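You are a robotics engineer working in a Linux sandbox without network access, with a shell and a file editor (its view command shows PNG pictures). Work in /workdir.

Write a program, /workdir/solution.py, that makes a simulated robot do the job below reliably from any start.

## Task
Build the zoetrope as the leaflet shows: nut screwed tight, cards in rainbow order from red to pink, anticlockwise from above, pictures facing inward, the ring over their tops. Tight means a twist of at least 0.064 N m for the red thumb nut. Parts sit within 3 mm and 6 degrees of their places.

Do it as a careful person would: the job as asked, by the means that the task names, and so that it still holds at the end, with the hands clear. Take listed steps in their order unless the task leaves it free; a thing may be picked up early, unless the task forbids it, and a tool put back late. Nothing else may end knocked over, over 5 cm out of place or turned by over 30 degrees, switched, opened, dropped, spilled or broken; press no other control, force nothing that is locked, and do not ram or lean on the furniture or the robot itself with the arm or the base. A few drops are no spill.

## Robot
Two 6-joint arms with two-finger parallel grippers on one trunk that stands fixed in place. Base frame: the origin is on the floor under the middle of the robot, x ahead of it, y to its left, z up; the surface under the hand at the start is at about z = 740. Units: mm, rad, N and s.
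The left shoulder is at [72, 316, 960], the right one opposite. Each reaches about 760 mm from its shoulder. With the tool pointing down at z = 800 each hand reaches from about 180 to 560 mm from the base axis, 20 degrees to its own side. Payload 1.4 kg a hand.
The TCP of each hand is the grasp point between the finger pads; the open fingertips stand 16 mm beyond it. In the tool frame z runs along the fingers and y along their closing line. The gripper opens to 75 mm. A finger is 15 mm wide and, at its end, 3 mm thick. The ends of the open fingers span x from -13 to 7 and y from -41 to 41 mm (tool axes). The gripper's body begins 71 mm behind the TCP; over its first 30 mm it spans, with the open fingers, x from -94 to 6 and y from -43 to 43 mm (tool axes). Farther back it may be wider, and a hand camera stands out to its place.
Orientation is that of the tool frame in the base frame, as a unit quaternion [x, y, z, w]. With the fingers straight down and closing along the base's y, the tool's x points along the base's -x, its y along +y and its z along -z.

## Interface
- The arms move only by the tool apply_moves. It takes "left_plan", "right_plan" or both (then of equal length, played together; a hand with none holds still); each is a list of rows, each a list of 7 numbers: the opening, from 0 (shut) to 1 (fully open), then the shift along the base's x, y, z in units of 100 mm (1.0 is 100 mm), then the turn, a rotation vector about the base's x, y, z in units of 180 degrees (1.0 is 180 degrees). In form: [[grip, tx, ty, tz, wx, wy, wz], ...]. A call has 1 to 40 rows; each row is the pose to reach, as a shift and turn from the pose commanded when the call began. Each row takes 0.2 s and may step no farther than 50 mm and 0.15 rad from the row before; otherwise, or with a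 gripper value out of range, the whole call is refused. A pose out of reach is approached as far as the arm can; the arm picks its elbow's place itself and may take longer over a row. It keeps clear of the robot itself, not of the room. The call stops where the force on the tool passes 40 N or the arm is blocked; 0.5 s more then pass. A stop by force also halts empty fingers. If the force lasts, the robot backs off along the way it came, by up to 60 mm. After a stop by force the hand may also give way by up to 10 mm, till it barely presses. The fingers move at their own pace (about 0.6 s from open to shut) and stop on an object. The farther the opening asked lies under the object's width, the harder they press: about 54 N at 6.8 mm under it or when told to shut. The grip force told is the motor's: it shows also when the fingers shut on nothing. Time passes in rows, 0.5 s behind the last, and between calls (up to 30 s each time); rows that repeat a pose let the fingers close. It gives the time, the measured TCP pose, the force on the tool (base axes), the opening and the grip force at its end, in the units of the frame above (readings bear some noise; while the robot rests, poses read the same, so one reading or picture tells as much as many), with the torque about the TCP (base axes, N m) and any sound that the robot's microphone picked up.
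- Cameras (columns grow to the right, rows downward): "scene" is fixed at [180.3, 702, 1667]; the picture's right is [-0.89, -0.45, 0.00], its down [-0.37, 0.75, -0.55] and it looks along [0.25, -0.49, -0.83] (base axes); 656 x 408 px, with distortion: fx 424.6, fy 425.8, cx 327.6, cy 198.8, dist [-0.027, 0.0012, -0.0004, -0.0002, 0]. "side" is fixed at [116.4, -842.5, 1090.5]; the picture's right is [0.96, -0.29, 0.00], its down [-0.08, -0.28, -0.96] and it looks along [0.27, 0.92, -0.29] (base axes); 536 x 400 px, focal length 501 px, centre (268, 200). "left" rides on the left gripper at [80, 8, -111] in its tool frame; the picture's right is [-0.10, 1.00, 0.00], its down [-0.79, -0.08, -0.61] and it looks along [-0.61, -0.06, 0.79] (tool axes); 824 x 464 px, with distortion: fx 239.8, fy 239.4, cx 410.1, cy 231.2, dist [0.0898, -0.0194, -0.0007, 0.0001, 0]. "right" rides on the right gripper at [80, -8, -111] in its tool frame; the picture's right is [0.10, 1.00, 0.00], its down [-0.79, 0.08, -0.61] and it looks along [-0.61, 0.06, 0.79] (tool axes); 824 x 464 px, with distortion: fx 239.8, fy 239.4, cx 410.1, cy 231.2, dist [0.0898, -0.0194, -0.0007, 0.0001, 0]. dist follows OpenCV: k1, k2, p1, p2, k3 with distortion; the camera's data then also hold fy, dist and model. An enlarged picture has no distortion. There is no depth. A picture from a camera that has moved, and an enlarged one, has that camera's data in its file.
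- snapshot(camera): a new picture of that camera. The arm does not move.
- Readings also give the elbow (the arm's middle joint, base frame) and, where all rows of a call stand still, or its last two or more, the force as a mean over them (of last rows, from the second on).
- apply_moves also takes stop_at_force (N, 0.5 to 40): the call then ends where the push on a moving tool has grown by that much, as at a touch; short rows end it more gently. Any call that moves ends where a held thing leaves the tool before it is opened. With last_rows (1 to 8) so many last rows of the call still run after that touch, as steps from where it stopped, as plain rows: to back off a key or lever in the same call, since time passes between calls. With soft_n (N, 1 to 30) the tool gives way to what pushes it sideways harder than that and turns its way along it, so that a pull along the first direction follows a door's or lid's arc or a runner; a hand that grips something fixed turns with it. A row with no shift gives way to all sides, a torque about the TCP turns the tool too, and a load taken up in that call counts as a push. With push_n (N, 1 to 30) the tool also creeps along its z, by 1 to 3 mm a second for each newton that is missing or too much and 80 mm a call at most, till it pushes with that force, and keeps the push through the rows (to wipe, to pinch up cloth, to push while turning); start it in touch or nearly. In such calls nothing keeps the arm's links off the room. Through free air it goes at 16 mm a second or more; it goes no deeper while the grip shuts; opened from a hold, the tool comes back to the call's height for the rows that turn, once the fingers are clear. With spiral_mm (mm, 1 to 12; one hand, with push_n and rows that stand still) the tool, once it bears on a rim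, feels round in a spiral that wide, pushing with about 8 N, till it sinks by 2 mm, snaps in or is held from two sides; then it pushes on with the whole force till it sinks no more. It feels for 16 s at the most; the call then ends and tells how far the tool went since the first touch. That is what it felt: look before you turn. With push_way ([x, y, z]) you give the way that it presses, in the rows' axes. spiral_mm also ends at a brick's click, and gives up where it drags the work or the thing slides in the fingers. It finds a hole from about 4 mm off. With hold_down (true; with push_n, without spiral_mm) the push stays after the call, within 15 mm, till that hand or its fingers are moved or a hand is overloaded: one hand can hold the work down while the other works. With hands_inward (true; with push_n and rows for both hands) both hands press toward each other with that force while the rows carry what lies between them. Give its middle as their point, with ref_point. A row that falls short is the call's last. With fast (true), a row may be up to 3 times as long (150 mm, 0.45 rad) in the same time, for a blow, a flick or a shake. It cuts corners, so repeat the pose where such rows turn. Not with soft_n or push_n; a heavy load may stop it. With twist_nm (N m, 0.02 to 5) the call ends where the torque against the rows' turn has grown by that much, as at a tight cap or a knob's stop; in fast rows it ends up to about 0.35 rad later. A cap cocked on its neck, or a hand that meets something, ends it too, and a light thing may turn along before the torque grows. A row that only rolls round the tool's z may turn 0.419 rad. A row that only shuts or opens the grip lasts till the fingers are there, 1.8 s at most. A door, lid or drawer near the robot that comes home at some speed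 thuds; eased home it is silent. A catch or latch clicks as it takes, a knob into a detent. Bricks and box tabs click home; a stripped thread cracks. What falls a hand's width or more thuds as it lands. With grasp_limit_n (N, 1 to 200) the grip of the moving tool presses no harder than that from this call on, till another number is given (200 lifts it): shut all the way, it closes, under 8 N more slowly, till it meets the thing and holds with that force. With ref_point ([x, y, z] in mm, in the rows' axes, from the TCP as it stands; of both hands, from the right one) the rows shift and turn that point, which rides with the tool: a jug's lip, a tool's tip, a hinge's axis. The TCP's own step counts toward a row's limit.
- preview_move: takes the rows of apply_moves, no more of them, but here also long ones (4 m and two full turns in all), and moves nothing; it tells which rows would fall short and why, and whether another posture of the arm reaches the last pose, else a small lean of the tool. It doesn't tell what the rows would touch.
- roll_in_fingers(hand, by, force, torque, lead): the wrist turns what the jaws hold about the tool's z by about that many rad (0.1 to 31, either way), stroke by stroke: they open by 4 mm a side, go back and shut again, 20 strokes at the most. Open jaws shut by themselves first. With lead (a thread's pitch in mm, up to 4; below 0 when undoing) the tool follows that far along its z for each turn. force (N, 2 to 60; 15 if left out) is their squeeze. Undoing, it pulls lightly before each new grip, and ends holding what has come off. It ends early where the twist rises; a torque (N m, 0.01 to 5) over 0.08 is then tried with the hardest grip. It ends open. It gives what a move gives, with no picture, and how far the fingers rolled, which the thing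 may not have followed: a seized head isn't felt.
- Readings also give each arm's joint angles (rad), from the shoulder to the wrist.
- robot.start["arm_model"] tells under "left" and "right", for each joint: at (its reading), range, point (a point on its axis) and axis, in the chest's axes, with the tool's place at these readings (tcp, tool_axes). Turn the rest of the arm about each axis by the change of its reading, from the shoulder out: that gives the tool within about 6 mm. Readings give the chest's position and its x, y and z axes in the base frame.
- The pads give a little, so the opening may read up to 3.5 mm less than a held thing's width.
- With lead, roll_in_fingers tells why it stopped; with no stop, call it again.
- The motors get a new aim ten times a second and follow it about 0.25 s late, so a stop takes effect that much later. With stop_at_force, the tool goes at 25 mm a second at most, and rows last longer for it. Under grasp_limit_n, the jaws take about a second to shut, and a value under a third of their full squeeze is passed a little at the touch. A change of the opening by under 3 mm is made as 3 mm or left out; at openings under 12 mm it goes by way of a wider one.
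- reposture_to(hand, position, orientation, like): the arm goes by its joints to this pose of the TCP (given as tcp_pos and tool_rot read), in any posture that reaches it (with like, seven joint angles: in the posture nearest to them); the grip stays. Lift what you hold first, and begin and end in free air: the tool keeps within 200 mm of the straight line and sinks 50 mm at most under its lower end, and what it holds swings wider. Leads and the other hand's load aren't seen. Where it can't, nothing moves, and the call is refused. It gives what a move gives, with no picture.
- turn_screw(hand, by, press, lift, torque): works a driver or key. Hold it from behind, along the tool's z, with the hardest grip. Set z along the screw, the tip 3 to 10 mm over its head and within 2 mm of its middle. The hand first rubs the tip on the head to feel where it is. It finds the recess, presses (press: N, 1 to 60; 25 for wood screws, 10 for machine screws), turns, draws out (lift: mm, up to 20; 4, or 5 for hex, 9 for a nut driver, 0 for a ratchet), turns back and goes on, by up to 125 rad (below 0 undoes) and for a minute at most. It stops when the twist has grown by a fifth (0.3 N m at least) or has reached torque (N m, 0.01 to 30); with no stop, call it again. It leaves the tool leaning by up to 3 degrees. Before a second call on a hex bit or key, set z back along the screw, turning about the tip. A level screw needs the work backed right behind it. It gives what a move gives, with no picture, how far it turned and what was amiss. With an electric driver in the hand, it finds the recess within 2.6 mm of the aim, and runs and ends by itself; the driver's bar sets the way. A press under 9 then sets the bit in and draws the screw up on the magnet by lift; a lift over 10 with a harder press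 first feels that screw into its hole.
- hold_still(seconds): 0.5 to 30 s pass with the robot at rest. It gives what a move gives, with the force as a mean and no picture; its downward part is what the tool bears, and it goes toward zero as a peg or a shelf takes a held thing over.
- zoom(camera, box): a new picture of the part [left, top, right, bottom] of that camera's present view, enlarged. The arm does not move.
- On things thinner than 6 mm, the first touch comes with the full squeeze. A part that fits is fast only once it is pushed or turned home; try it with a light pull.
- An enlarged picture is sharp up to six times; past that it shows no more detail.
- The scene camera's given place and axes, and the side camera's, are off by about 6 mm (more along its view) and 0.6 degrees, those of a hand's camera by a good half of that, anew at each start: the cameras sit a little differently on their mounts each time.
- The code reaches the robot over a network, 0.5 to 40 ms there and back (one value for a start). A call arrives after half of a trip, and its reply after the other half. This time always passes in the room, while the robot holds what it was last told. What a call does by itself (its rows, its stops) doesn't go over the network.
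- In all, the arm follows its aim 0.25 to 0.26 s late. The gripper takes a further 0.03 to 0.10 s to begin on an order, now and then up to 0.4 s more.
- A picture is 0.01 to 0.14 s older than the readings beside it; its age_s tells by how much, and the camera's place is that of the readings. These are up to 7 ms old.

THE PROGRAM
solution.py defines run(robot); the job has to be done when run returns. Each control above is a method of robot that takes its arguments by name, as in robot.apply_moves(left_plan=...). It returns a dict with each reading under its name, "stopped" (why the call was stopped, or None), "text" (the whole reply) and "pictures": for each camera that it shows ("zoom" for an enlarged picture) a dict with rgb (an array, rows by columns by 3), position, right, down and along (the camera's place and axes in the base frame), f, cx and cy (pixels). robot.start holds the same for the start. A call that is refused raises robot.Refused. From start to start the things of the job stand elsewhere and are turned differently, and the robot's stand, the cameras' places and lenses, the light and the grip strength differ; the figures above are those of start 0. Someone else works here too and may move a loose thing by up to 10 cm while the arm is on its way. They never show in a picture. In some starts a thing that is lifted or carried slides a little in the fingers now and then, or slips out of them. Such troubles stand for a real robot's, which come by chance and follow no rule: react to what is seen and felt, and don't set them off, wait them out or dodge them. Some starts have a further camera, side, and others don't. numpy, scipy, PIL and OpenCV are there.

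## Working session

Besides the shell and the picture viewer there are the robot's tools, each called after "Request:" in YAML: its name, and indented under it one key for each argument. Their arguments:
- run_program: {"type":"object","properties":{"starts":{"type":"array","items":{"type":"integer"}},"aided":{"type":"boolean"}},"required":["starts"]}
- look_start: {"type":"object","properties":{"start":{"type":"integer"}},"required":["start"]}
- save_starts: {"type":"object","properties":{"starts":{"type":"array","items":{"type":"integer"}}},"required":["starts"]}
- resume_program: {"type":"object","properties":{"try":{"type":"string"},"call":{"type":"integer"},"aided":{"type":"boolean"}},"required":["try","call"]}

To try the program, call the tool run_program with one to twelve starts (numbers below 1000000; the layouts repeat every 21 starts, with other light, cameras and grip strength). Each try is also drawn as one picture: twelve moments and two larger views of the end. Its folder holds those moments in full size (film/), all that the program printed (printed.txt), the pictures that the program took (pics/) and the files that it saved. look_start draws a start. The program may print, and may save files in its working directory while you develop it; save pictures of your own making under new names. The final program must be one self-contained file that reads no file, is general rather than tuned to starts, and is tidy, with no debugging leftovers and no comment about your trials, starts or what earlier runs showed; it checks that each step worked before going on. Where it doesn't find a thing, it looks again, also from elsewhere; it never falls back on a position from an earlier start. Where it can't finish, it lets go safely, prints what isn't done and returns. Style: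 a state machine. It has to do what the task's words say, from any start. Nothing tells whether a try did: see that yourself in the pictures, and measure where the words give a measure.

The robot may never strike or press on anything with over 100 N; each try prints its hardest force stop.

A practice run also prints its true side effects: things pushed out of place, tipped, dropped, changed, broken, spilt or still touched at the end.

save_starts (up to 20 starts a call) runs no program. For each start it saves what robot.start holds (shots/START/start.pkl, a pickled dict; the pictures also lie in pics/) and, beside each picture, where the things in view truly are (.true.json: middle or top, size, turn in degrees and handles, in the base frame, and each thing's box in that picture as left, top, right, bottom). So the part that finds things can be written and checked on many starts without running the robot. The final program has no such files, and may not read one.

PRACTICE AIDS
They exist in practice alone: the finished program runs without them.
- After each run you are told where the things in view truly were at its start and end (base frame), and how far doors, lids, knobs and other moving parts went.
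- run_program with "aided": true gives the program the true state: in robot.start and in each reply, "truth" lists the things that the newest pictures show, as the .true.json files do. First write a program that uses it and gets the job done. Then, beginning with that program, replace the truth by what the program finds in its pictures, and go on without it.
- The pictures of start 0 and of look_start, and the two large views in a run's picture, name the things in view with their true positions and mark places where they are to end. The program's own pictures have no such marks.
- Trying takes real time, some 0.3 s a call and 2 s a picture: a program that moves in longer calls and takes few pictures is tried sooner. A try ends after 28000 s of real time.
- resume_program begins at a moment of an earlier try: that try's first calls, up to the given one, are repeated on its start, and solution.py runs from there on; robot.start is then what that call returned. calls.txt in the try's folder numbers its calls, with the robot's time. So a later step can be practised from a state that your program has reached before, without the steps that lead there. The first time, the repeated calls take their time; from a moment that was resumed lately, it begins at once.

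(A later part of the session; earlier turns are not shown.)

```bash
cd /workdir && cat src/55_hands.py src/58_workshop.py
```

```text
# ---------------------------------------------------------------- taking, setting down and dragging

ALL_TILTS = (0, 10, 20, 30, 38, 44, 52, 60)
SWIVELS = (0, 20, -20, 40, -40, 60, -60, 80, -80, 100, -100)
# Radius and height of the far edge by which a part is dragged, the part's weight, and the table's friction.
DRAG_EDGES = {"collar": (10.4, 11.7, 0.4), "nut": (13.0, 13.5, 0.2), "turntable": (15.6, 39.6, 3.5)}
FRICTION = 0.35
# For pushing a rack: the opening, and how far the TCP is from the rack's middle line and over the table.
PUSH_SPAN, PUSH_BEHIND, PUSH_HEIGHT = 66, RACK_SIZE[1] / 2 + 15.5, 22.0


def pinch(point, facing, tilt):
    """The tool pose whose pads close on an upright line, with the fingertips down at a point of it."""
    rotation = tool_axes(facing, tilt)
    middle = rotation @ (PAD_X, 0, TIP - 6)
    lowest = (box_corners((-7.1, 5.5), (0,), (TIP,)) @ rotation.T)[:, 2].min()
    return frame(point - np.array([middle[0], middle[1], lowest]), rotation)


def pinches(arm, thing, pose, tilts):
    """Tool poses that take a thing standing at a pose, the plainest first."""
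    point, bearing = carry(pose, thing.kind.floor * UP), arm.bearing(pose[:3, 3])
    if thing.colour:
        return [pinch(point, heading(pose[:3, 0]) + back, tilt * DEG) for tilt in tilts for back in (0, math.pi)]
    options = [(bearing + swivel * DEG, tilt * DEG) for tilt, swivel in
               sorted(itertools.product(tilts, SWIVELS), key=lambda option: option[0] + abs(option[1]) / 5)]
    if thing.name == "ring":
        return [pinch(carry(upright(*point, facing), (-5.5, side * 69, 0)), facing, tilt)
                for facing, tilt in options for side in (-1, 1)]
    return [pinch(point, facing, tilt) for facing, tilt in options]


def backed(tool, thing):
    """A tool pose round a thing, drawn back along the fingers until they are well over it."""
    return tool @ frame(-max(28.0, thing.kind.height - thing.kind.floor + 16) / -tool[2, 2] * UP)


def span(thing):
    """The opening with which the fingers go round a thing."""
    return thing.kind.width + 18


def grips(arm, thing):
    return max(1.2, thing.kind.width - 5) < arm.opening < thing.kind.width + 3


class Grasp:
    """A way for an arm to take a thing. `hold` is the thing's pose in the tool.

    A card that is too far for an upright hand is tipped toward the arm by `lean`. Beyond
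    the play in its slot the rack rocks with it, and the card then sticks in the slot.
    """

    def __init__(self, arm, thing, hold, lean=0.0):
        self.arm, self.thing, self.hold, self.lean = arm, thing, hold, lean
        self.opening = span(thing) + 24 * math.tan(lean)

    def stations(self, pose):
        """The tool's poses over a thing that stands at a pose, round it, shut on it, and lifted with it."""
        toward, play = np.sign(carry(inverse(pose), self.arm.base)[1]), min(self.lean, RACK_PLAY)
        held = (level(pose) @ tipped((0, toward * RACK_SIZE[1] / 2, -RACK_FLOOR), toward * (play - self.lean))
                @ tipped(7 * UP, -toward * play))
        shut, middle = held @ inverse(self.hold), (self.thing.kind.floor + 10) * UP
        round_it = shifted(shut, carry(pose, middle) - carry(held, middle))
        return backed(round_it, self.thing), round_it, shut, shifted(shut, 25 * held[:3, 2])

    def hauling(self, goal):
        """The tool's poses as it draws a card's rack to a pose and stands the card upright on the way."""
        card, rack = self.thing, self.thing.group[0]
        shares = np.linspace(0, 1, 10 + int(apart(rack.place, goal[:3, 3]) / 4))
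        return [raised(Grasp(self.arm, card, self.hold, (1 - share) * self.lean).stations(
            blend(rack.pose, goal, share) @ inverse(rack.pose) @ card.pose)[2], 2) for share in shares]


class Hands(Bench):
    """What the hands do with the things."""

    # -- choosing

    def workable(self, arm, poses, opening, obstacles):
        """Whether the hand reaches these poses and is clear of everything. An empty hand plans with more to spare."""
        reach, roll, headroom, gap = (2, 1 * DEG, -3, 1) if arm.load else (9, 6 * DEG, 2, 5)
        solids, joints = hand_solids(round(opening)), None
        if any(self.headroom(solids, pose) < headroom for pose in poses):
            return False
        for pose in poses:
            outward = (pose[:3, 3] - arm.base) * (1, 1, 0) / arm.distance(pose[:3, 3])
            joints = arm.solve(shifted(pose, reach * outward), joints)
            if joints is None or abs(joints[5]) > arm.limits[5, 1] - roll:
                return False
        return all(self.gap(solids, pose, obstacles) > gap for pose in poses)

    def grasps(self, arm, thing, pose, tilts, obstacles, leans=(0,)):
        """The workable ways to take a thing that stands at a pose, each with the least lean that it needs."""
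        if arm.distance(pose[:3, 3]) < 740 + thing.kind.inner:
            for tool in pinches(arm, thing, pose, tilts):
                for lean in leans:
                    grasp = Grasp(arm, thing, inverse(tool) @ pose, lean * DEG)
                    if self.workable(arm, grasp.stations(pose), grasp.opening, obstacles):
                        yield grasp
                        break

    def setting(self, arm, thing, hold, place, lift, obstacles):
        """A pose at a place in which the arm can set a thing down from a height, or None."""
        facing = heading(-inverse(hold)[:3, 0])
        for swivel in SWIVELS:
            pose = upright(*place, arm.bearing(place) + swivel * DEG - facing)
            tool = pose @ inverse(hold)
            if self.workable(arm, (raised(tool, lift), tool), span(thing), obstacles):
                return pose
        return None

    def distinct_grasps(self, arms, thing, pose, tilts, obstacles):
        """Of the grasps that hold a round thing alike, the plainest."""
        for arm in arms:
            known = []
            for grasp in self.grasps(arm, thing, pose, tilts, obstacles):
                key = np.r_[grasp.hold[:3, 2], grasp.hold[1, 3] / 100]
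                if all(np.linalg.norm(key - other) > 0.05 for other in known):
                    known.append(key)
                    yield grasp

    def reaching(self, grasps, place, lift, obstacles):
        """The first of the grasps with which the thing can be set down at a place, or None."""
        return next((grasp for grasp in grasps
                     if self.setting(grasp.arm, grasp.thing, grasp.hold, place, lift, obstacles) is not None), None)

    @staticmethod
    def elbow_room(thing, place, obstacles):
        """How far a round thing at a place is from the obstacles."""
        return np.linalg.norm(obstacles[:, :2] - place[:2], axis=1).min() - thing.kind.outer

    # -- taking and setting down

    def close_on(self, grasp, squeeze=200):
        """Goes to a thing, looks until it is right over it and shuts the fingers on it. Returns the pose that would lift it."""
        arm, thing = grasp.arm, grasp.thing
        self.travel(arm, grasp.stations(thing.pose)[0], grasp.opening + 8)
        for _ in range(3):
            arm.way_out, round_it, shut, lifted = grasp.stations(self.sight(arm, thing))
            miss = apart(arm.pose[:3, 3], arm.way_out[:3, 3])
            arm.grip = grasp.opening + 8 * (miss > 5)
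            arm.steer(arm.way_out)
            if miss < 5:
                break
        arm.steer(round_it)
        if arm.held_up > 6:
            raise Trouble(f"the fingers came down on something at the {thing.label}")
        arm.settle(round_it)
        if math.dist(round_it[:3, 3], shut[:3, 3]) > 1:
            arm.steer(shut, 4.0)
            arm.set_grip(0, grasp_limit_n=15)
        arm.set_grip(0, grasp_limit_n=squeeze)
        self.check_width(arm, thing)
        return lifted

    @staticmethod
    def check_width(arm, thing):
        if not grips(arm, thing):
            raise Trouble(f"the {thing.label} is not between the fingers")

    def pick(self, grasp):
        arm, thing = grasp.arm, grasp.thing
        arm.way_out = self.close_on(grasp)
        thing.leave()
        arm.load, arm.hold = thing, grasp.hold
        if not thing.colour:
            arm.hold = inverse(arm.pose) @ upright(*thing.place, heading(-arm.pose[:3, 0]))
            arm.hold[1, 3] = grasp.hold[1, 3]
        arm.steer(arm.way_out, 4.0)
        self.check_width(arm, thing)
        if not thing.colour:
            self.look_at_load(arm)

    @staticmethod
    def release(arm):
        """Opens the fingers and draws them back."""
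        thing, arm.load = arm.load, None
        thing.move_to(level(arm.pose @ arm.hold))
        arm.way_out = backed(arm.pose, thing)
        arm.set_grip(span(thing) - 4)
        arm.back_out()

    def put(self, arm, place):
        """Sets the load down on the table."""
        thing = arm.load
        pose = self.setting(arm, thing, arm.hold, place, 20, self.obstacles())
        if pose is None:
            raise Trouble(f"the {thing.label} cannot be set down")
        self.travel(arm, raised(pose, 20) @ inverse(arm.hold))
        with contextlib.suppress(Trouble):
            self.look_at_load(arm)
        arm.way_out = arm.aimed
        arm.steer(raised(pose, -2) @ inverse(arm.hold), 5.0)
        self.release(arm)
        thing.move_to(thing.resting)
        if not thing.colour:
            self.confirm(arm, thing)

    # -- dragging

    def hook(self, arm, thing, shift, obstacles):
        """The tool's pose, from the thing's place, for dragging it with a finger's back on its far edge, or None."""
        radius, height, _ = DRAG_EDGES[thing.name]
        edge = thing.resting[:3, 3] - radius * shift / np.linalg.norm(shift) + height * UP
        shares = np.linspace(0, 1, 2 + int(np.linalg.norm(shift) / 15))
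        if all(self.elbow_room(thing, thing.place + share * shift, obstacles) > 6 for share in shares[1:]):
            for tilt, roll in itertools.product((50, 55, 60), (90, -90)):
                rotation = tool_axes(heading(-shift), tilt * DEG, roll * DEG)
                tool = frame(edge - rotation @ (-3.5, -4.4 * np.sign(rotation[2, 1]), TIP - 9), rotation)
                poses = [shifted(tool, share * shift) for share in shares]
                if self.workable(arm, poses + [raised(poses[0], 22), raised(poses[-1], 22)], 4, obstacles):
                    return shifted(tool, -thing.resting[:3, 3])
        return None

    def drag(self, arm, thing, hook, shift):
        """Draws a thing over the table toward the arm."""
        self.travel(arm, raised(shifted(hook, thing.place), 22), 0)
        self.confirm(arm, thing)
        tool, arm.way_out = shifted(hook, thing.place), arm.aimed
        arm.steer(raised(tool, 3))
        arm.settle(raised(tool, 1.5))
        path = arm.following(shifted(tool, share * shift) for share in np.linspace(0, 1, 2 + int(np.linalg.norm(shift) / 4)))
        weight, ramp = DRAG_EDGES[thing.name][2], np.linspace(0.25, 1, 4)
        press = 1.5 + 0.6 * weight
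        force = FRICTION * (weight + press) * shift / np.linalg.norm(shift) - press * UP
        arm.way_out = raised(shifted(tool, shift), 22)
        arm.play([arm.pressing(path[0], share * force) for share in ramp] + [arm.pressing(j, force) for j in path]
                 + [arm.pressing(path[-1], share * force) for share in ramp[::-1]] + path[-1:])
        arm.back_out()
        thing.move_to(shifted(thing.pose, shift))
        if not self.look(arm, thing, 12.0):
            self.find_again(thing)

    # -- moving a rack

    def haul(self, grasp, goal):
        """Slides a rack to a pose by one of its cards."""
        arm, card = grasp.arm, grasp.thing
        self.close_on(grasp)
        path = arm.following(grasp.hauling(goal))
        try:
            arm.play(path + path[-1:])
        finally:
            card.move_to(level(arm.pose @ grasp.hold, card.place[2]))
            arm.way_out = backed(arm.pose, card)
        arm.set_grip(span(card))
        arm.back_out()
        self.confirm(arm, card.group[0])

    @staticmethod
    def push_poses(pose, home, tilt):
        """The tool's poses as its open fingertips come down behind a rack, push it toward a place and leave it."""
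        shift = carry(inverse(pose), home) * (0, 1, 0)
        way = np.sign(shift[1])
        touch, back = np.array([0, -way * PUSH_BEHIND, PUSH_HEIGHT]), np.array([0, -way * 8, 0])
        places = [touch + back + 30 * UP, touch + back, touch + shift, touch + shift + back + 30 * UP]
        return [pose @ frame(place, tool_axes(way * math.pi / 2, tilt)) for place in places]

    def push_tilt(self, arm, pose, home, obstacles):
        """The tilt with which the hand can push a rack from a pose toward a place, or None."""
        for tilt in np.array([20, 30, 37, 10]) * DEG:
            poses = self.push_poses(pose, home, tilt)
            if self.workable(arm, poses + [blend(*poses[1:3], 0.5)], PUSH_SPAN, obstacles):
                return tilt
        return None

    def push(self, arm, rack, home, tilt):
        self.travel(arm, self.push_poses(rack.pose, home, tilt)[0], PUSH_SPAN)
        self.confirm(arm, rack)
        arm.way_out, start, end, clear = self.push_poses(rack.pose, home, tilt)
        arm.steer(arm.way_out)
        arm.steer(start)
        if arm.held_up > 6:
            raise Trouble("the fingers came down on something at the rack")
        arm.move(end, 5.0)
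        rack.move_to(shifted(rack.pose, (end - start)[:3, 3] + (clear - end)[:3, 3] * (1, 1, 0)))
        arm.way_out = clear
        arm.back_out()
        self.confirm(arm, rack)
# ---------------------------------------------------------------- the stack, and bringing parts to it

# Heights over the table at which the parts come to rest on the spindle, in the order of their mounting.
SPINDLE_SEATS = (40.0, 52.0, 92.0, 104.5)
TURNTABLE_SEAT, UPPER_COLLAR_SEAT, NUT_SEAT = SPINDLE_SEATS[1:]
CARD_TOP = TURNTABLE_SEAT + DISC_TOP - SLOT_DEPTH + CARD_SIZE[2]
RING_SEAT = 128.7
MOUNTING_TILTS = {"collar": (0, 10, 20, 30), "turntable": (20, 30), "nut": (0,), "ring": (0, 10)}
CARD_TILTS, PULLING_LEANS, HAULING_LEANS = (0, 12, 24), (0, 3), range(0, 40, 4)
DRUM = lathe((72, 70), (72, CARD_TOP))
# How far from its place a rack may be left.
RACK_LEEWAY = 36
CARD_ORDER = ("blue", "teal", "green", "yellow", "purple", "pink", "red", "orange")
CARD_DIP = 8 * DEG
# How far from its base an arm can mount a part, and draw a card, at best.
MOUNTING_REACH, CARD_REACH = {"collar": 650, "turntable": 650, "nut": 445, "ring": 535}, 585


def card_tool(mouth, hold, along, across, height, dip):
    """The tool pose that has a card's corner on the camera's side at a place in a slot, and lowest by `dip`."""
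    corner = math.copysign(CARD_SIZE[0] / 2, hold[0, 0])
    place = (corner - math.copysign(1, corner) * along, across, height)
    return mouth @ frame(place, turn((0, math.copysign(dip, corner), 0))) @ frame((-corner, 0, 0)) @ inverse(hold)


class Workshop(Hands):
    """Knows what has been built, and gets each further part into a hand that can mount it."""

    site, first_slot = None, 0

    def part(self, name):
        return self.named(name)[0]

    @property
    def stack(self):
        return self.part("stand").group if self.room is not None else []

    @property
    def anchor(self):
        """The part of the stack that is best seen."""
        if not self.waiting_cards():
            return self.part("nut")
        return self.part("turntable" if self.part("turntable") in self.stack else "stand")

    def axis(self, height):
        """The point of the spindle at a height over the table."""
        return carry(self.part("stand").pose, height * UP)

    def loose(self, *names):
        """The parts of these kinds that are still to be mounted: one in hand first, then the nearest."""
        return sorted((thing for thing in self.things if thing.name in names and thing not in self.stack),
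                      key=lambda thing: (not self.holder(thing), apart(thing.place, self.axis(0))))

    def waiting_cards(self):
        return sorted(self.loose("card"), key=lambda card: CARD_ORDER.index(card.colour))

    def look_at_stack(self, arm):
        self.confirm(arm, self.anchor)

    # -- the round parts

    def choose_site(self):
        """A place for the stand that both arms reach and that few things are near."""
        left, right = self.arms
        racks = np.vstack([rack.surface + (left.base - rack.place) * max(0, 1 - reach / left.distance(rack.place))
                           for rack in self.named("rack") for reach in (510, 999)])
        parts = self.loose(*MOUNTING_TILTS)

        def cost(place):
            room = np.linalg.norm(racks[:, :2] - place[:2], axis=1).min()
            gaps = [apart(place, thing.place) - thing.kind.outer for thing in parts]
            return (3 * max(0, left.distance(place) - 420) + 50 * max(0, left.distance(place) - MOUNTING_REACH["nut"] + 10)
                    + 2 * max(0, right.distance(place) - 500) + 10 * max(0, 105 - room) + max(0, 150 - room)
                    + sum(60 * (gap < 80) + 25 * (gap < 120) for gap in gaps) + 0.2 * left.distance(place))

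        self.site = min((place for place in self.places(70, 2) if 370 < place[0] < 530 and -40 < place[1] < 220), key=cost)

    def outlook(self, thing):
        """Obstacles round a part at the time when it is mounted, those apart from the stack, and the stack's place."""
        stand, beside = self.part("stand"), self.obstacles([thing, *self.stack])
        middle = self.site if self.off_site() else stand.place
        shapes = [stand.kind.surface]
        if thing.name != "turntable" and not (len(self.stack) == 1 and thing is self.loose("collar")[0]):
            shapes.append(KINDS["turntable"].surface + TURNTABLE_SEAT * UP)
        if thing.name == "ring":
            shapes.append(DRUM)
        return np.vstack([beside, np.vstack(shapes) + middle]), beside, middle

    def off_site(self):
        """Whether the stand is away from its site and can still be carried there."""
        return len(self.stack) <= 2 and (self.site is None or apart(self.part("stand").place, self.site) > 12)

    def mounting(self, thing, pose):
        """A grasp that mounts a part which lies at a pose, or None."""
        around, beside, middle = self.outlook(thing)
        if self.elbow_room(thing, pose[:3, 3], around) < 10:
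            return None
        seat, lift = (RING_SEAT, 29) if thing.name == "ring" else (UPPER_COLLAR_SEAT, 36)
        arms = [arm for arm in self.nearest_arms(pose[:3, 3]) if arm.distance(middle) < MOUNTING_REACH[thing.name]]
        grasps = self.distinct_grasps(arms, thing, pose, MOUNTING_TILTS[thing.name], around)
        return self.reaching(grasps, middle + seat * UP, lift, beside)

    def prepare(self, thing):
        """Brings a part to where it can be taken for mounting, and returns the grasp for that."""
        for _ in range(5):
            grasp = self.mounting(thing, thing.resting)
            if grasp:
                return grasp
            self.bring(thing)
        raise Trouble(f"the {thing.label} cannot be made ready")

    def fetch(self, thing):
        """Gets a part into a hand for mounting, and returns that arm."""
        self.set_aside(thing)
        if not self.holder(thing):
            self.pick(self.prepare(thing))
        return self.holder(thing)

    def takings(self, thing, pose):
        """All ways to take a part that lies at a pose."""
        return self.distinct_grasps(self.nearest_arms(pose[:3, 3]), thing, pose, ALL_TILTS, self.obstacles(thing.group))

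    def free_places(self, thing, obstacles):
        """Places where a part can lie, the nearest first."""
        return sorted((place for place in self.places(max(thing.kind.outer + 5, 35))
                       if self.elbow_room(thing, place, obstacles) > 25), key=lambda place: apart(place, thing.place))

    def bring(self, thing):
        """Carries a part to a place from which it can be mounted, else nearer to one."""
        grasps, around = list(self.takings(thing, thing.resting)), self.obstacles([thing])
        if not grasps:
            return self.draw_near(thing)
        places = [place for place in self.free_places(thing, np.vstack([around, self.outlook(thing)[0]]))
                  if apart(place, thing.place) > 15]

        def suits(place):
            outward = (place - self.nearest_arms(place)[0].base) * (0.03, 0.03, 0)
            return self.mounting(thing, frame(place + outward)) and self.mounting(thing, frame(place))

        def remoteness(place):
            return max(arm.distance(place) for arm in self.arms)

        halfway = sorted((place for place in places if remoteness(place) < remoteness(thing.place) - 30), key=remoteness)
        for place in itertools.chain(filter(suits, places), halfway):
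            grasp = self.reaching(grasps, place, 20, around)
            if grasp:
                self.pick(grasp)
                return self.put(grasp.arm, place)
        raise Trouble(f"there is no better place for the {thing.label}")

    def draw_near(self, thing):
        """Drags a part by the shortest way to where a hand can take it."""
        arm, around = self.nearest_arms(thing.place)[0], self.obstacles([thing])
        for length, aside in itertools.product(range(30, 150, 15) if thing.name in DRAG_EDGES else (), (0, 20, -20, 40, -40)):
            shift = turn((0, 0, arm.bearing(thing.place) + aside * DEG)) @ (-length, 0, 0)
            hook = self.hook(arm, thing, shift, around)
            if hook is not None and any(self.takings(thing, shifted(thing.resting, 0.7 * shift))):
                return self.drag(arm, thing, hook, shift)
        raise Trouble(f"the {thing.label} is out of reach")

    def set_aside(self, keep=None):
        """Sets down whatever a hand holds but `keep`, at the nearest free place."""
        for arm in self.arms:
            if arm.load and arm.load is not keep:
                around = self.obstacles()
                place = next((place for place in self.free_places(arm.load, around)
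                              if self.setting(arm, arm.load, arm.hold, place, 20, around) is not None), None)
                if place is None:
                    raise Trouble(f"there is no room to set the {arm.load.label} down")
                self.put(arm, place)

    # -- the cards

    def slot_of(self, card):
        """The mouth of the slot that a card belongs in, in the turntable's frame."""
        return slot_pose(self.first_slot + list(RAINBOW).index(card.colour))

    def mouth(self, card, spin=0.0):
        """The same in the room, with the turntable turned on by an angle."""
        return self.part("turntable").pose @ upright(0, 0, 0, spin) @ self.slot_of(card)

    def card_grasps(self, card):
        """The ways to draw a card out of its slot, the upright ones first."""
        return sorted(self.grasps(self.nearest_arms(card.place)[0], card, level(card.pose), CARD_TILTS,
                                  self.obstacles([card]), (0,) if card in self.stack else PULLING_LEANS),
                      key=lambda grasp: grasp.lean)

    def serving(self, grasps, spin=0.0):
        """The first of the grasps that brings its card into its slot, or None."""
        beside = self.obstacles(self.stack)
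        for grasp in grasps:
            mouth = self.mouth(grasp.thing, spin)
            poses = [card_tool(mouth, grasp.hold, 2.5, across, 20, CARD_DIP) for across in (-25, 0)]
            home = card_tool(mouth, grasp.hold, 0, 0, -SLOT_DEPTH, 0)
            if self.workable(grasp.arm, poses + [home, home @ frame(-20 * UP)], 14, beside):
                return grasp
        return None

    def served_in_a_row(self, choices, spin):
        """How many of the next cards, each with its choice of grasps, go in with the turntable turned by an angle."""
        return len(list(itertools.takewhile(lambda grasps: self.serving(grasps, spin), choices)))

    # -- racks that are too far

    def rack_goals(self, arm, rack, home):
        """Poses in which a rack's cards can be drawn and from which it can be pushed home, the nearest first."""
        cards = [card for card in self.waiting_cards() if card in rack.group]
        now, later = self.obstacles(rack.group), np.vstack([self.obstacles([rack] + self.named("card")), DRUM + self.axis(0)])
        toward = np.sign(carry(inverse(home), arm.base)[1])
        outward = (rack.place - arm.base) * (8, 8, 0) / arm.distance(rack.place)
        options = itertools.product(range(-40, 41, 10), range(-24, 200, 6), (0, 7, -7, 14, -14, 21, -21))
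        for along, across, yaw in sorted(options, key=lambda o: o[0] ** 2 / 50 + abs(o[1]) + abs(o[2])):
            goal = home @ upright(0, 0, 0, yaw * DEG) @ frame((along, toward * across, 0))
            poses = [shifted(goal, outward) @ inverse(rack.pose) @ card.pose for card in cards]
            if (all(arm.distance(pose[:3, 3]) < CARD_REACH for pose in poses)
                    and all(self.gap(rack.kind.solids, blend(rack.pose, goal, share), now) > 8
                            for share in np.linspace(1, 0.2, 5))
                    and all(any(self.grasps(arm, card, pose, CARD_TILTS, now if card is cards[0] else later,
                                            PULLING_LEANS[-1:])) for card, pose in zip(cards, poses))
                    and (math.hypot(along, across) < RACK_LEEWAY - 3
                         or self.push_tilt(arm, goal, home[:3, 3], later) is not None)):
                yield goal

    def draw_rack(self, rack, home):
        """Hauls a rack by the card that has to lean least, to where all its cards can be drawn."""
        arm, around = self.nearest_arms(rack.place)[0], self.obstacles(rack.group)
        handles = sorted((grasp for card in rack.group[1:]
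                          for grasp in self.grasps(arm, card, card.pose, CARD_TILTS, around, HAULING_LEANS)),
                         key=lambda grasp: grasp.lean + apart(grasp.thing.place, rack.place) / 1000)
        for goal in self.rack_goals(arm, rack, home) if handles else ():
            for grasp in handles:
                poses = grasp.hauling(goal)
                if self.workable(arm, poses[::-4] + [backed(poses[-1], grasp.thing)], span(grasp.thing), around):
                    return self.haul(grasp, goal)
        raise Trouble("a rack cannot be brought within reach")
```

```bash
cd /workdir && sed -n 1,300p src/60_job.py
```

```text
# ---------------------------------------------------------------- the job

STROKE = 104 * DEG
# Level offsets of further tries at a fit.
SEARCH = [(0, 0), (0, 0), (1.2, 0), (-1.2, 0), (0, 1.2), (0, -1.2), (2.2, 0), (-2.2, 0)]
TROUBLES_PER_PART = 8


class Job:
    """The state machine. Each state does one step, checks it and names the next state."""

    def __init__(self, robot):
        self.shop = Workshop([Arm(robot, "left"), Arm(robot, "right")])
        self.state, self.troubles = "survey", collections.Counter()
        self.arm, self.let_go, self.rack_place, self.homes = None, None, None, {}
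        self.tight, self.centred = False, False

    def run(self):
        while self.state != "done":
            try:
                self.state = getattr(self, self.state)()
            except Trouble as trouble:
                print(f"{self.state}: {trouble}")
                self.troubles[len(self.shop.stack)] += 1
                self.state = "recover" if self.setbacks < TROUBLES_PER_PART else "give_up"

    @property
    def setbacks(self):
        """How many steps have failed with the stack as it is now."""
        return self.troubles[len(self.shop.stack)]

    def due(self):
        """The state that the build has come to."""
        shop, count = self.shop, len(self.shop.stack)
        if not count:
            return "survey"
        if self.let_go:
            return "find_part"
        if shop.off_site() or shop.holder(shop.part("stand")):
            return "place_stand"
        if count < 5:
            return ("mount_collar", "mount_turntable", "mount_collar", "start_nut")[count - 1]
        if not self.tight:
            return "reach_nut"
        if shop.waiting_cards():
            return "take_card"
        if self.strayed_racks():
            return "return_rack"
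        if shop.loose("ring"):
            return "fit_ring"
        return "finish" if self.centred else "lift_ring"

    # -- beginning, mishaps and end

    def survey(self):
        self.shop.survey((0, 7, -7, 4, -4, 10, -10, 2)[self.setbacks] * DEG)
        return "place_stand"

    def withdraw(self):
        """Notes what a hand has lost, and brings the hands out of touch."""
        for arm in self.shop.arms:
            if arm.load:
                arm.set_grip(0)
                arm.load.move_to(arm.pose @ arm.hold)
                if not grips(arm, arm.load):
                    self.let_go, arm.load = arm.load, None
            if arm.way_out is not None:
                if not arm.load:
                    arm.set_grip(max(arm.grip, arm.opening + 12))
                arm.back_out()
                arm.way_out = None

    def recover(self):
        """Looks for what was missed, and after a second setback at everything."""
        shop = self.shop
        self.withdraw()
        if self.setbacks == 2 and shop.stack and not self.let_go:
            shop.unseen += [thing for thing in [shop.anchor] + shop.loose(*MOUNTING_TILTS) if not shop.holder(thing)]
        while shop.unseen:
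            shop.find_again(shop.unseen.pop(0))
        return self.due()

    def find_part(self):
        """Looks for a part that has left the fingers: on its seat, in its rack, then on the table."""
        shop, thing = self.shop, self.let_go
        lost_at, self.arm = level(thing.pose, TABLE), shop.free_arm(shop.axis(0))
        if thing.name != "stand":
            shop.view(self.arm, self.arm.bearing(shop.axis(0)) + 4 * DEG * (-1) ** self.setbacks,
                      self.arm.distance(shop.axis(0)) - 40, 935, 5 * DEG)
        if thing.name == "stand" or not self.take_in(thing):
            if thing.colour:
                self.find_card(thing)
            else:
                thing.move_to(lost_at)
                shop.find_again(thing)
        self.let_go = None
        return self.due()

    def find_card(self, card):
        shop = self.shop
        card.pose = self.rack_place[0].pose @ self.rack_place[1]
        grasps = shop.card_grasps(card)
        if grasps:
            shop.travel(grasps[0].arm, grasps[0].stations(card.pose)[0], grasps[0].opening)
        if not grasps or shop.standing_card(grasps[0].arm, card, *IN_RACK) is None:
            raise Trouble(f"the {card.label} stands neither in its slot nor in its rack")
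        card.join(*self.rack_place)

    def check_part(self):
        if not self.take_in(self.let_go):
            raise Trouble(f"the {self.let_go.label} is not on its seat")
        self.let_go = None
        return self.due()

    def take_in(self, thing):
        """Adds a part to the stack if it is next in turn and is seen on its seat. Tells whether it was."""
        shop, count = self.shop, len(self.shop.stack)
        if thing.colour:
            return self.card_stands(thing)
        if thing.name == "ring":
            return not shop.waiting_cards() and self.ring_lies()
        if thing.name != ("collar", "turntable", "collar", "nut")[count - 1]:
            return False
        if thing.name != "turntable":
            shop.look_at_stack(self.arm)
        seat = SPINDLE_SEATS[count - 1]
        height = self.height_on_spindle(thing, seat + 7 * (thing.name == "nut"))
        if height is None or (abs(height - seat) > 4 and thing.name != "nut"):
            return False
        thing.join(shop.part("stand"), frame((height if thing.name == "nut" else seat) * UP))
        return True

    def height_on_spindle(self, thing, guess):
        """The height over the table at which a part is seen on the spindle, or None."""
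        thing.pose, slack = upright(*self.shop.axis(guess)), 0.3 + thing.kind.outer / 40
        fit = Fit(self.shop.close_up(self.arm, thing), thing.pose, thing.kind.outlines,
                  (slack, slack, 6, 0.002, 0.002, 1e-4), 5, 0.006)
        return guess + fit.step[2] if fit.share > 0.35 else None

    def give_up(self):
        print(f"Not done: the step '{self.due()}' and those after it.")
        for action in (self.withdraw, self.shop.set_aside, self.clear_hands):
            try:
                action()
            except Trouble as trouble:
                print(f"give_up: {trouble}")
        return "done"

    def clear_hands(self):
        for arm in self.shop.arms:
            self.shop.park(arm)

    def finish(self):
        self.clear_hands()
        print("The zoetrope is built.")
        return "done"

    # -- stand, collars and turntable

    def place_stand(self):
        """Carries the stand to a site that both hands reach."""
        shop, stand = self.shop, self.shop.part("stand")
        shop.set_aside(stand)
        if not shop.holder(stand):
            shop.choose_site()
            for thing in shop.loose(*MOUNTING_TILTS):
                for _ in range(3):
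                    if apart(thing.place, shop.site) < thing.kind.outer + stand.kind.outer + 16:
                        shop.bring(thing)
            if not shop.off_site():
                return self.due()
            grasp = shop.reaching(shop.takings(stand, stand.resting), shop.site, 20, shop.obstacles(shop.stack))
            if not grasp:
                raise Trouble("no hand can carry the stand")
            shop.pick(grasp)
        shop.put(shop.holder(stand), shop.site)
        if shop.off_site():
            raise Trouble("the stand is not at its site")
        return self.due()

    def mount_collar(self):
        return self.slide_on(self.shop.loose("collar")[0])

    def mount_turntable(self):
        """Parts that the turntable would hinder the hands from taking are moved before it goes on."""
        shop, turntable = self.shop, self.shop.part("turntable")
        if not shop.holder(turntable):
            shop.set_aside()
            for thing in shop.loose("collar", "nut", "ring"):
                if apart(thing.place, shop.axis(0)) < thing.kind.outer + 170:
                    shop.prepare(thing)
        return self.slide_on(turntable)

    def approach(self, thing, seat, height):
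        """Fetches a part and brings it over the spindle, turned so that the hand can take it down. Returns that turn."""
        shop = self.shop
        self.arm = arm = shop.fetch(thing)
        pose = shop.setting(arm, thing, arm.hold, shop.axis(seat), height - seat, shop.obstacles(shop.stack))
        if pose is None:
            shop.set_aside()
            raise Trouble(f"the {thing.label} does not reach its seat as it is held")
        shop.travel(arm, raised(pose, height - seat) @ inverse(arm.hold))
        return heading(pose[:3, 0])

    def hover(self, yaw, height, offset):
        """Centres the load over the spindle at a height, by looks at both."""
        shop, arm = self.shop, self.arm
        hiding = arm.load.name == "turntable"
        if hiding:
            self.look_past_load(yaw)
        for _ in range(5):
            shop.look_at_load(arm)
            (shop.peek if hiding else shop.confirm)(arm, shop.anchor)
            pose = upright(*(shop.axis(height) + (*offset, 0)), yaw)
            miss = difference(arm.pose @ arm.hold, pose)
            if math.hypot(*miss[:2]) < 0.5 and abs(miss[2]) < 2:
                break
            arm.settle(pose @ inverse(arm.hold), 0.5)
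        arm.way_out = raised(arm.aimed, 5)

    def look_past_load(self, yaw):
        """Takes the load aside for a look at the stand, and back over it."""
        shop, arm = self.shop, self.arm
        aside = min((raised(arm.aimed, 8) @ frame((0, side, 0)) for side in (-110, 110)),
                    key=lambda pose: arm.distance(pose[:3, 3]))
        shop.travel(arm, arm.tool(arm.within_reach(aside, arm.aim)))
        shop.look_at_load(arm)
        shop.look_at_stack(arm)
        shop.travel(arm, upright(*shop.axis(SPINDLE_TIP + 13), yaw) @ inverse(arm.hold))

    def slide_on(self, thing):
        """Puts a collar or the turntable on the spindle and lets it down to its seat."""
        seat = SPINDLE_SEATS[len(self.shop.stack) - 1]
        yaw = self.approach(thing, seat, SPINDLE_TIP + 13)
        for offset in SEARCH:
            self.hover(yaw, SPINDLE_TIP + 5, offset)
            if self.let_down(seat + 3):
                return self.leave_load()
            self.arm.back_out(6.0)
        raise Trouble(f"the {thing.label} does not go onto the spindle")

    def let_down(self, height):
        """Lowers the load along the spindle in growing steps. Tells whether nothing held it up."""
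        arm, free = self.arm, self.arm.held_up
        for step in (12, 6, 12, 25, 25, 25):
            rest = (arm.pose @ arm.hold)[2, 3] - self.shop.axis(height)[2]
            if rest > 1.5:
                arm.move_by(-min(step, rest) * UP, 4.0 if step < 20 else 8.0)
            if arm.held_up - free > 4.5:
                return rest - min(step, rest) + arm.held_up - free < 5
        return True

    def leave_load(self):
        self.let_go = self.arm.load
        self.shop.release(self.arm)
        return "check_part"

    # -- the nut

    def start_nut(self):
        """Presses the nut on the spindle's tip and turns it, until a light pull shows that the thread has taken."""
        shop, nut = self.shop, self.shop.part("nut")
        self.arm = arm = shop.fetch(nut)
        yaw = arm.bearing(shop.axis(0)) - heading(-inverse(arm.hold)[:3, 0])
        shop.travel(arm, upright(*shop.axis(SPINDLE_TIP + 14), yaw + 60 * DEG) @ inverse(arm.hold))
        for offset in SEARCH:
            self.hover(yaw + 60 * DEG, SPINDLE_TIP + 3, offset)
            free = arm.held_up
            arm.move_by((shop.axis(SPINDLE_TIP - 7) - (arm.pose @ arm.hold)[:3, 3])[2] * UP, 2.5)
            arm.swivel(upright(*(arm.aimed @ arm.hold)[:3, 3], yaw), arm.hold, 60 * DEG, -STROKE, 0.11)
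            arm.move_by(12 * UP, 3.0)
            if self.thread_holds(free):
                arm.move_by(-9 * UP, 3.0)
                arm.load = None
                nut.join(shop.part("stand"), frame((SPINDLE_TIP - 4) * UP))
                shop.look_at_stack(arm)
                return "tighten_nut"
        raise Trouble("the nut does not take the thread")

    def thread_holds(self, free):
        """Whether the nut has stayed on the spindle as the hand rose, or has drawn the hand down."""
        shop, arm = self.shop, self.arm
        with contextlib.suppress(Trouble):
            shop.look_at_load(arm)
            shop.look_at_stack(arm)
        seen = carry(inverse(shop.part("stand").pose), (arm.pose @ arm.hold)[:3, 3])
        return seen[2] < SPINDLE_TIP + 0.5 or arm.held_up - free < -4

    def nut_height(self):
        shop, nut = self.shop, self.shop.part("nut")
        shop.look_at_stack(self.arm)
        height = self.height_on_spindle(nut, nut.place[2] - shop.axis(0)[2])
        if height is None:
            raise Trouble("the nut is not seen on the spindle")
        nut.join(shop.part("stand"), frame(height * UP))
        return height

    def reach_nut(self):
        """Brings the open fingers round the nut on the spindle."""
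        shop, nut = self.shop, self.shop.part("nut")
```

```bash
cd /workdir && sed -n 300,570p src/60_job.py
```

```text
        shop, nut = self.shop, self.shop.part("nut")
        self.arm = arm = shop.nearest_arms(nut.place)[0]
        shop.travel(arm, backed(pinch(nut.place + nut.kind.floor * UP, arm.bearing(nut.place), 0), nut), span(nut))
        self.nut_height()
        arm.way_out = arm.aimed
        arm.steer(pinch(nut.place + nut.kind.floor * UP, arm.bearing(nut.place), 0))
        return "tighten_nut"

    def stroke(self, angle):
        """Takes a new grip on the nut and turns it clockwise. Tells how much of the angle the twist cut off."""
        arm, nut = self.arm, self.shop.part("nut")
        axis, hold = upright(*nut.place, arm.bearing(nut.place)), inverse(pinch(nut.kind.floor * UP, 0, 0))

        def roll(pose):
            return wrap(heading(-pose[:3, 0]) - arm.bearing(nut.place))

        arm.way_out = backed(arm.pose, nut)
        arm.set_grip(nut.kind.width + 10)
        arm.swivel(axis, hold, roll(arm.aimed), STROKE, 0.4, fast=True)
        arm.way_out = backed(arm.pose, nut)
        arm.set_grip(0, grasp_limit_n=15)
        self.shop.check_width(arm, nut)
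        twist = {"twist_nm": 0.15} if angle > STROKE else {}
        stopped = arm.swivel(raised(axis, -3.5), hold, STROKE, STROKE - angle, 0.12, **twist)
        rest = roll(arm.pose) - (STROKE - angle)
        arm.way_out = backed(arm.pose, nut)
        arm.set_grip(nut.kind.width + 10)
        return rest if stopped else 0.0

    def tighten_nut(self):
        """Screws the nut down until, twice running, it resists or turns the whole stand, and then a little farther.

        Either sign takes twice the twist that the task asks for.
        """
        turntable, signs = self.shop.part("turntable"), 0
        for _ in range(24):
            yaw = heading(turntable.pose[:3, 0])
            rest = self.stroke(2 * STROKE)
            seated = self.nut_height() < NUT_SEAT + 1.5
            followed = abs(wrap(yaw - heading(turntable.pose[:3, 0]), 45 * DEG)) > 4 * DEG
            signs = signs + 1 if seated and (followed or rest > (STROKE if signs else 0)) else 0
            if signs == 2:
                self.stroke(30 * DEG)
                self.tight = True
                self.shop.part("nut").join(self.shop.part("stand"), frame(NUT_SEAT * UP))
                self.arm.back_out()
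                self.shop.look_at_stack(self.arm)
                return "take_card"
        raise Trouble("the nut does not come tight")

    # -- the cards

    def take_card(self):
        shop, cards = self.shop, self.shop.waiting_cards()
        if shop.holder(cards[0]):
            return "insert_card"
        choices = [shop.card_grasps(card) for card in cards]
        if not all(choices):
            return "haul_rack"
        if len(cards) == len(RAINBOW):
            shop.first_slot = 0
            shop.first_slot = max(range(8), key=lambda index: shop.served_in_a_row(choices, index * math.pi / 4))
        grasp = shop.serving(choices[0])
        if not grasp:
            return "spin_turntable"
        rack = cards[0].group[0]
        self.rack_place = rack, inverse(rack.pose) @ cards[0].pose
        shop.pick(grasp)
        return "insert_card"

    def insert_card(self):
        """Brings the held card over its slot from outside, enters it and pushes it to the bottom."""
        shop, card = self.shop, self.shop.waiting_cards()[0]
        self.arm = arm = shop.holder(card)
        for offset in (0, 0, 0.6, -0.6, 1.2, -1.2):
            shop.travel(arm, card_tool(shop.mouth(card), arm.hold, 2.5, -25, 20, CARD_DIP))
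            shop.look_at_load(arm)
            shop.look_at_stack(arm)
            arm.way_out = card_tool(shop.mouth(card), arm.hold, 2.5, 0, 12, CARD_DIP)
            arm.steer(arm.way_out, 6.0)
            self.aim_card(card, offset)
            if self.enter_slot(card):
                break
            arm.way_out = raised(arm.aimed, 24)
            arm.back_out(5.0)
        else:
            raise Trouble(f"the {card.label} does not go into its slot")
        arm.move(card_tool(shop.mouth(card), arm.hold, 0, 0, -SLOT_DEPTH - 5, 0), 3.0)
        if self.card_corners(card)[:, 2].max() > 4.5 - SLOT_DEPTH:
            raise Trouble(f"the {card.label} does not go down in its slot")
        arm.move_by(4 * UP)
        return self.leave_load()

    def card_corners(self, card):
        """The lower corners of the held card in its slot's frame, that on the camera's side first."""
        near = math.copysign(CARD_SIZE[0] / 2, self.arm.hold[0, 0])
        return carry(inverse(self.shop.mouth(card)) @ self.arm.pose @ self.arm.hold, [(near, 0, 0), (-near, 0, 0)])

    def aim_card(self, card, offset):
        """Brings the card's lowest corner just over the slot, until a new look agrees."""
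        shop, arm = self.shop, self.arm
        for _ in range(6):
            arm.steer(card_tool(shop.mouth(card), arm.hold, 2.5, offset, 3.5, CARD_DIP))
            shop.look_at_load(arm)
            shop.look_at_stack(arm)
            x, y, z = self.card_corners(card)[0]
            if abs(y - offset) < 0.35 and abs(CARD_SIZE[0] / 2 - abs(x) - 2.5) < 1.2 and abs(z - 3.5) < 1.5:
                break

    def enter_slot(self, card):
        """Dips the corner in, runs it against the slot's end, which gives way, and stands the card up there.

        Tells whether both corners are in.
        """
        shop, arm, turntable = self.shop, self.arm, self.shop.part("turntable")
        way = math.copysign(DEG, arm.hold[0, 0])
        arm.move_by(-(self.card_corners(card)[0, 2] + 3.5) * UP, 2.0)
        steps = [(1.2, 0, -3.5, 8), (0, 0, -3.5, 8), (0, 1, -3.5, 8), (0, 1.5, -5, 6.3), (0, 2, -6.8, 4.5),
                 (0, 2.3, -8.4, 2.5), (0, 2.5, -10, 0.5)]
        arm.play(arm.following(card_tool(shop.mouth(card, spin * way), arm.hold, along, 0, height, dip * DEG)
                               for along, spin, height, dip in steps for _ in range(2)))
        turntable.move_to(turntable.pose @ upright(0, 0, 0, 2 * way))
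        shop.look_at_stack(arm)
        corners = self.card_corners(card)
        return corners[:, 2].max() < -5.5 and abs(corners[0, 1]) < 2

    def card_stands(self, card):
        """Adds a card to the stack if it is seen at the bottom of its slot. Tells whether it was."""
        shop = self.shop
        shop.look_at_stack(self.arm)
        seat = shop.slot_of(card) @ frame(-SLOT_DEPTH * UP)
        card.pose = shop.part("turntable").pose @ seat
        seen = shop.standing_card(self.arm, card, *IN_SLOT)
        if seen is None or seen[2, 3] - card.place[2] > 3.5:
            return False
        card.join(shop.part("turntable"), seat)
        return True

    def spin_turntable(self):
        """Turns the turntable by a standing card so that the next slots come within reach."""
        shop, turntable = self.shop, self.shop.part("turntable")
        choices, spins = [shop.card_grasps(card) for card in shop.waiting_cards()[:4]], np.arange(-180, 181, 15) * DEG
        counts = [shop.served_in_a_row(choices, spin) for spin in spins]
        ranks = sorted(((min(counts[max(0, i - 1):i + 2]) + counts[i], -abs(spin), spin)
                        for i, spin in enumerate(spins) if counts[i]), reverse=True)
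        handles = [grasp for card in shop.stack if card.colour for grasp in shop.card_grasps(card)]
        for share, (_, _, spin), grasp in itertools.product((1, 0.5), ranks, handles):
            in_tool = grasp.hold @ inverse(grasp.thing.pose) @ turntable.pose
            arc = [turntable.pose @ upright(0, 0, 0, angle) @ inverse(in_tool) for angle in np.linspace(0, share * spin, 8)]
            if shop.workable(grasp.arm, arc + [backed(arc[-1], grasp.thing)], 14, shop.obstacles(shop.stack)):
                self.spin_by(grasp, share * spin)
                return "take_card"
        raise Trouble("no card can turn the turntable")

    def spin_by(self, grasp, spin):
        shop, arm, card, turntable = self.shop, grasp.arm, grasp.thing, self.shop.part("turntable")
        shop.close_on(grasp, 20)
        axis, arm.way_out = level(turntable.pose), None
        try:
            arm.swivel(axis, inverse(arm.aimed) @ axis, 0, spin, 0.07)
        finally:
            done = heading((arm.pose @ grasp.hold)[:3, 0]) - heading(card.pose[:3, 0])
            turntable.move_to(turntable.pose @ upright(0, 0, 0, done))
            arm.way_out = backed(arm.pose, card)
        arm.set_grip(span(card) - 4)
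        arm.back_out()
        shop.look_at_stack(arm)

    # -- racks that are too far

    def haul_rack(self):
        shop = self.shop
        rack = next(card.group[0] for card in shop.waiting_cards() if not shop.card_grasps(card))
        shop.draw_rack(rack, self.homes.setdefault(rack, rack.pose))
        if not all(map(shop.card_grasps, rack.group[1:])):
            raise Trouble("the rack is still too far")
        return "take_card"

    def strayed_racks(self):
        """The racks that are far from their places, and that a push across their length brings nearer."""
        return [rack for rack, home in self.homes.items() if apart(rack.place, home[:3, 3]) > RACK_LEEWAY
                and abs(carry(inverse(rack.pose), home[:3, 3])[1]) > 10]

    def return_rack(self):
        """Pushes an emptied rack back to where it stood."""
        shop, rack = self.shop, self.strayed_racks()[0]
        arm, home = shop.nearest_arms(rack.place)[0], self.homes[rack][:3, 3]
        tilt = shop.push_tilt(arm, rack.pose, home, shop.obstacles([rack]))
        if tilt is None:
            raise Trouble("the rack cannot be pushed back")
        shop.push(arm, rack, home, tilt)
        if rack in self.strayed_racks():
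            raise Trouble("the rack is not back in its place")
        return self.due()

    # -- the ring

    def fit_ring(self):
        """Lowers the ring until it rests with the cards' tops in its groove, and shifts it until it is centred."""
        yaw, arm = self.approach(self.shop.part("ring"), RING_SEAT, CARD_TOP + 18), self.arm
        for offset in 2 * np.array(SEARCH):
            self.hover(yaw, CARD_TOP + 5, offset)
            self.touch_down()
            miss = self.ring_miss()
            if self.ring_is_down(miss):
                break
            arm.back_out(6.0)
        else:
            raise Trouble("the ring does not go over the cards")
        for _ in range(5):
            if miss is None or math.hypot(*miss[:2]) < 0.9:
                break
            rested = shifted(arm.aimed, -miss * (1, 1, 0))
            arm.move(raised(rested, 7), 3.0)
            arm.move(rested, 2.0)
            miss = self.ring_miss()
        return self.leave_load()

    def touch_down(self):
        """Lowers the load until something holds it up, and leaves a light push on it."""
        arm = self.arm
        for step in (10, *[3] * 7):
            arm.move_by(-step * UP, 2.5)
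            if arm.held_up > 4:
                return arm.move_by((arm.held_up - 2.5) * UP, 2.0)
        raise Trouble(f"nothing bears the {arm.load.label}")

    def ring_miss(self):
        """How far the resting ring is from its seat, or None. The nut's depth is taken from the ring's, which is better seen."""
        shop, ring, nut = self.shop, self.shop.part("ring"), self.shop.part("nut")
        shop.look_at_stack(self.arm)
        picture = shop.close_up(self.arm, ring)
        fit = Fit(picture, ring.pose, ring_outlines, (4, 4, 4, 0.03, 0.03, 1e-4), 4)
        if fit.share < WELL_SEEN:
            return None
        ring.pose, height = fit.pose, fit.pose[2, 3] - shop.axis(RING_SEAT)[2]
        middle = Fit(picture.screened_by(shop.things, nut), raised(nut.pose, height), nut_outlines,
                     (5, 5, 1e-3, 1e-3, 1e-3, 1e-4), 5)
        return np.r_[ring.place[:2] - middle.pose[:2, 3], height]

    def ring_is_down(self, miss):
        return miss is not None and miss[2] < 4 and lean(self.shop.part("ring").pose) < 3 * DEG

    def ring_lies(self):
        """Adds the ring to the stack if it is seen on the cards, and notes whether it is centred. Tells whether it was seen."""
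        ring, stand = self.shop.part("ring"), self.shop.part("stand")
        ring.pose = upright(*self.shop.axis(RING_SEAT))
        miss = self.ring_miss()
        if miss is not None:
            leeway = 1.8 + 0.2 * self.troubles[len(stand.group) + 1]
            self.centred = self.ring_is_down(miss) and math.hypot(*miss[:2]) < leeway
            ring.join(stand, inverse(stand.pose) @ ring.pose)
        return miss is not None

    def lift_ring(self):
        """Takes the ring off again, as it does not lie evenly."""
        shop, ring = self.shop, self.shop.part("ring")
        self.troubles[len(shop.stack)] += 1
        grasp = next(shop.distinct_grasps(shop.nearest_arms(ring.place), ring, level(ring.pose), MOUNTING_TILTS["ring"],
                                          shop.obstacles(shop.stack)), None)
        if grasp is None or self.setbacks >= TROUBLES_PER_PART:
            raise Trouble("the ring does not lie evenly on the cards")
        shop.pick(grasp)
        return "fit_ring"


def run(robot):
    Job(robot).run()
```

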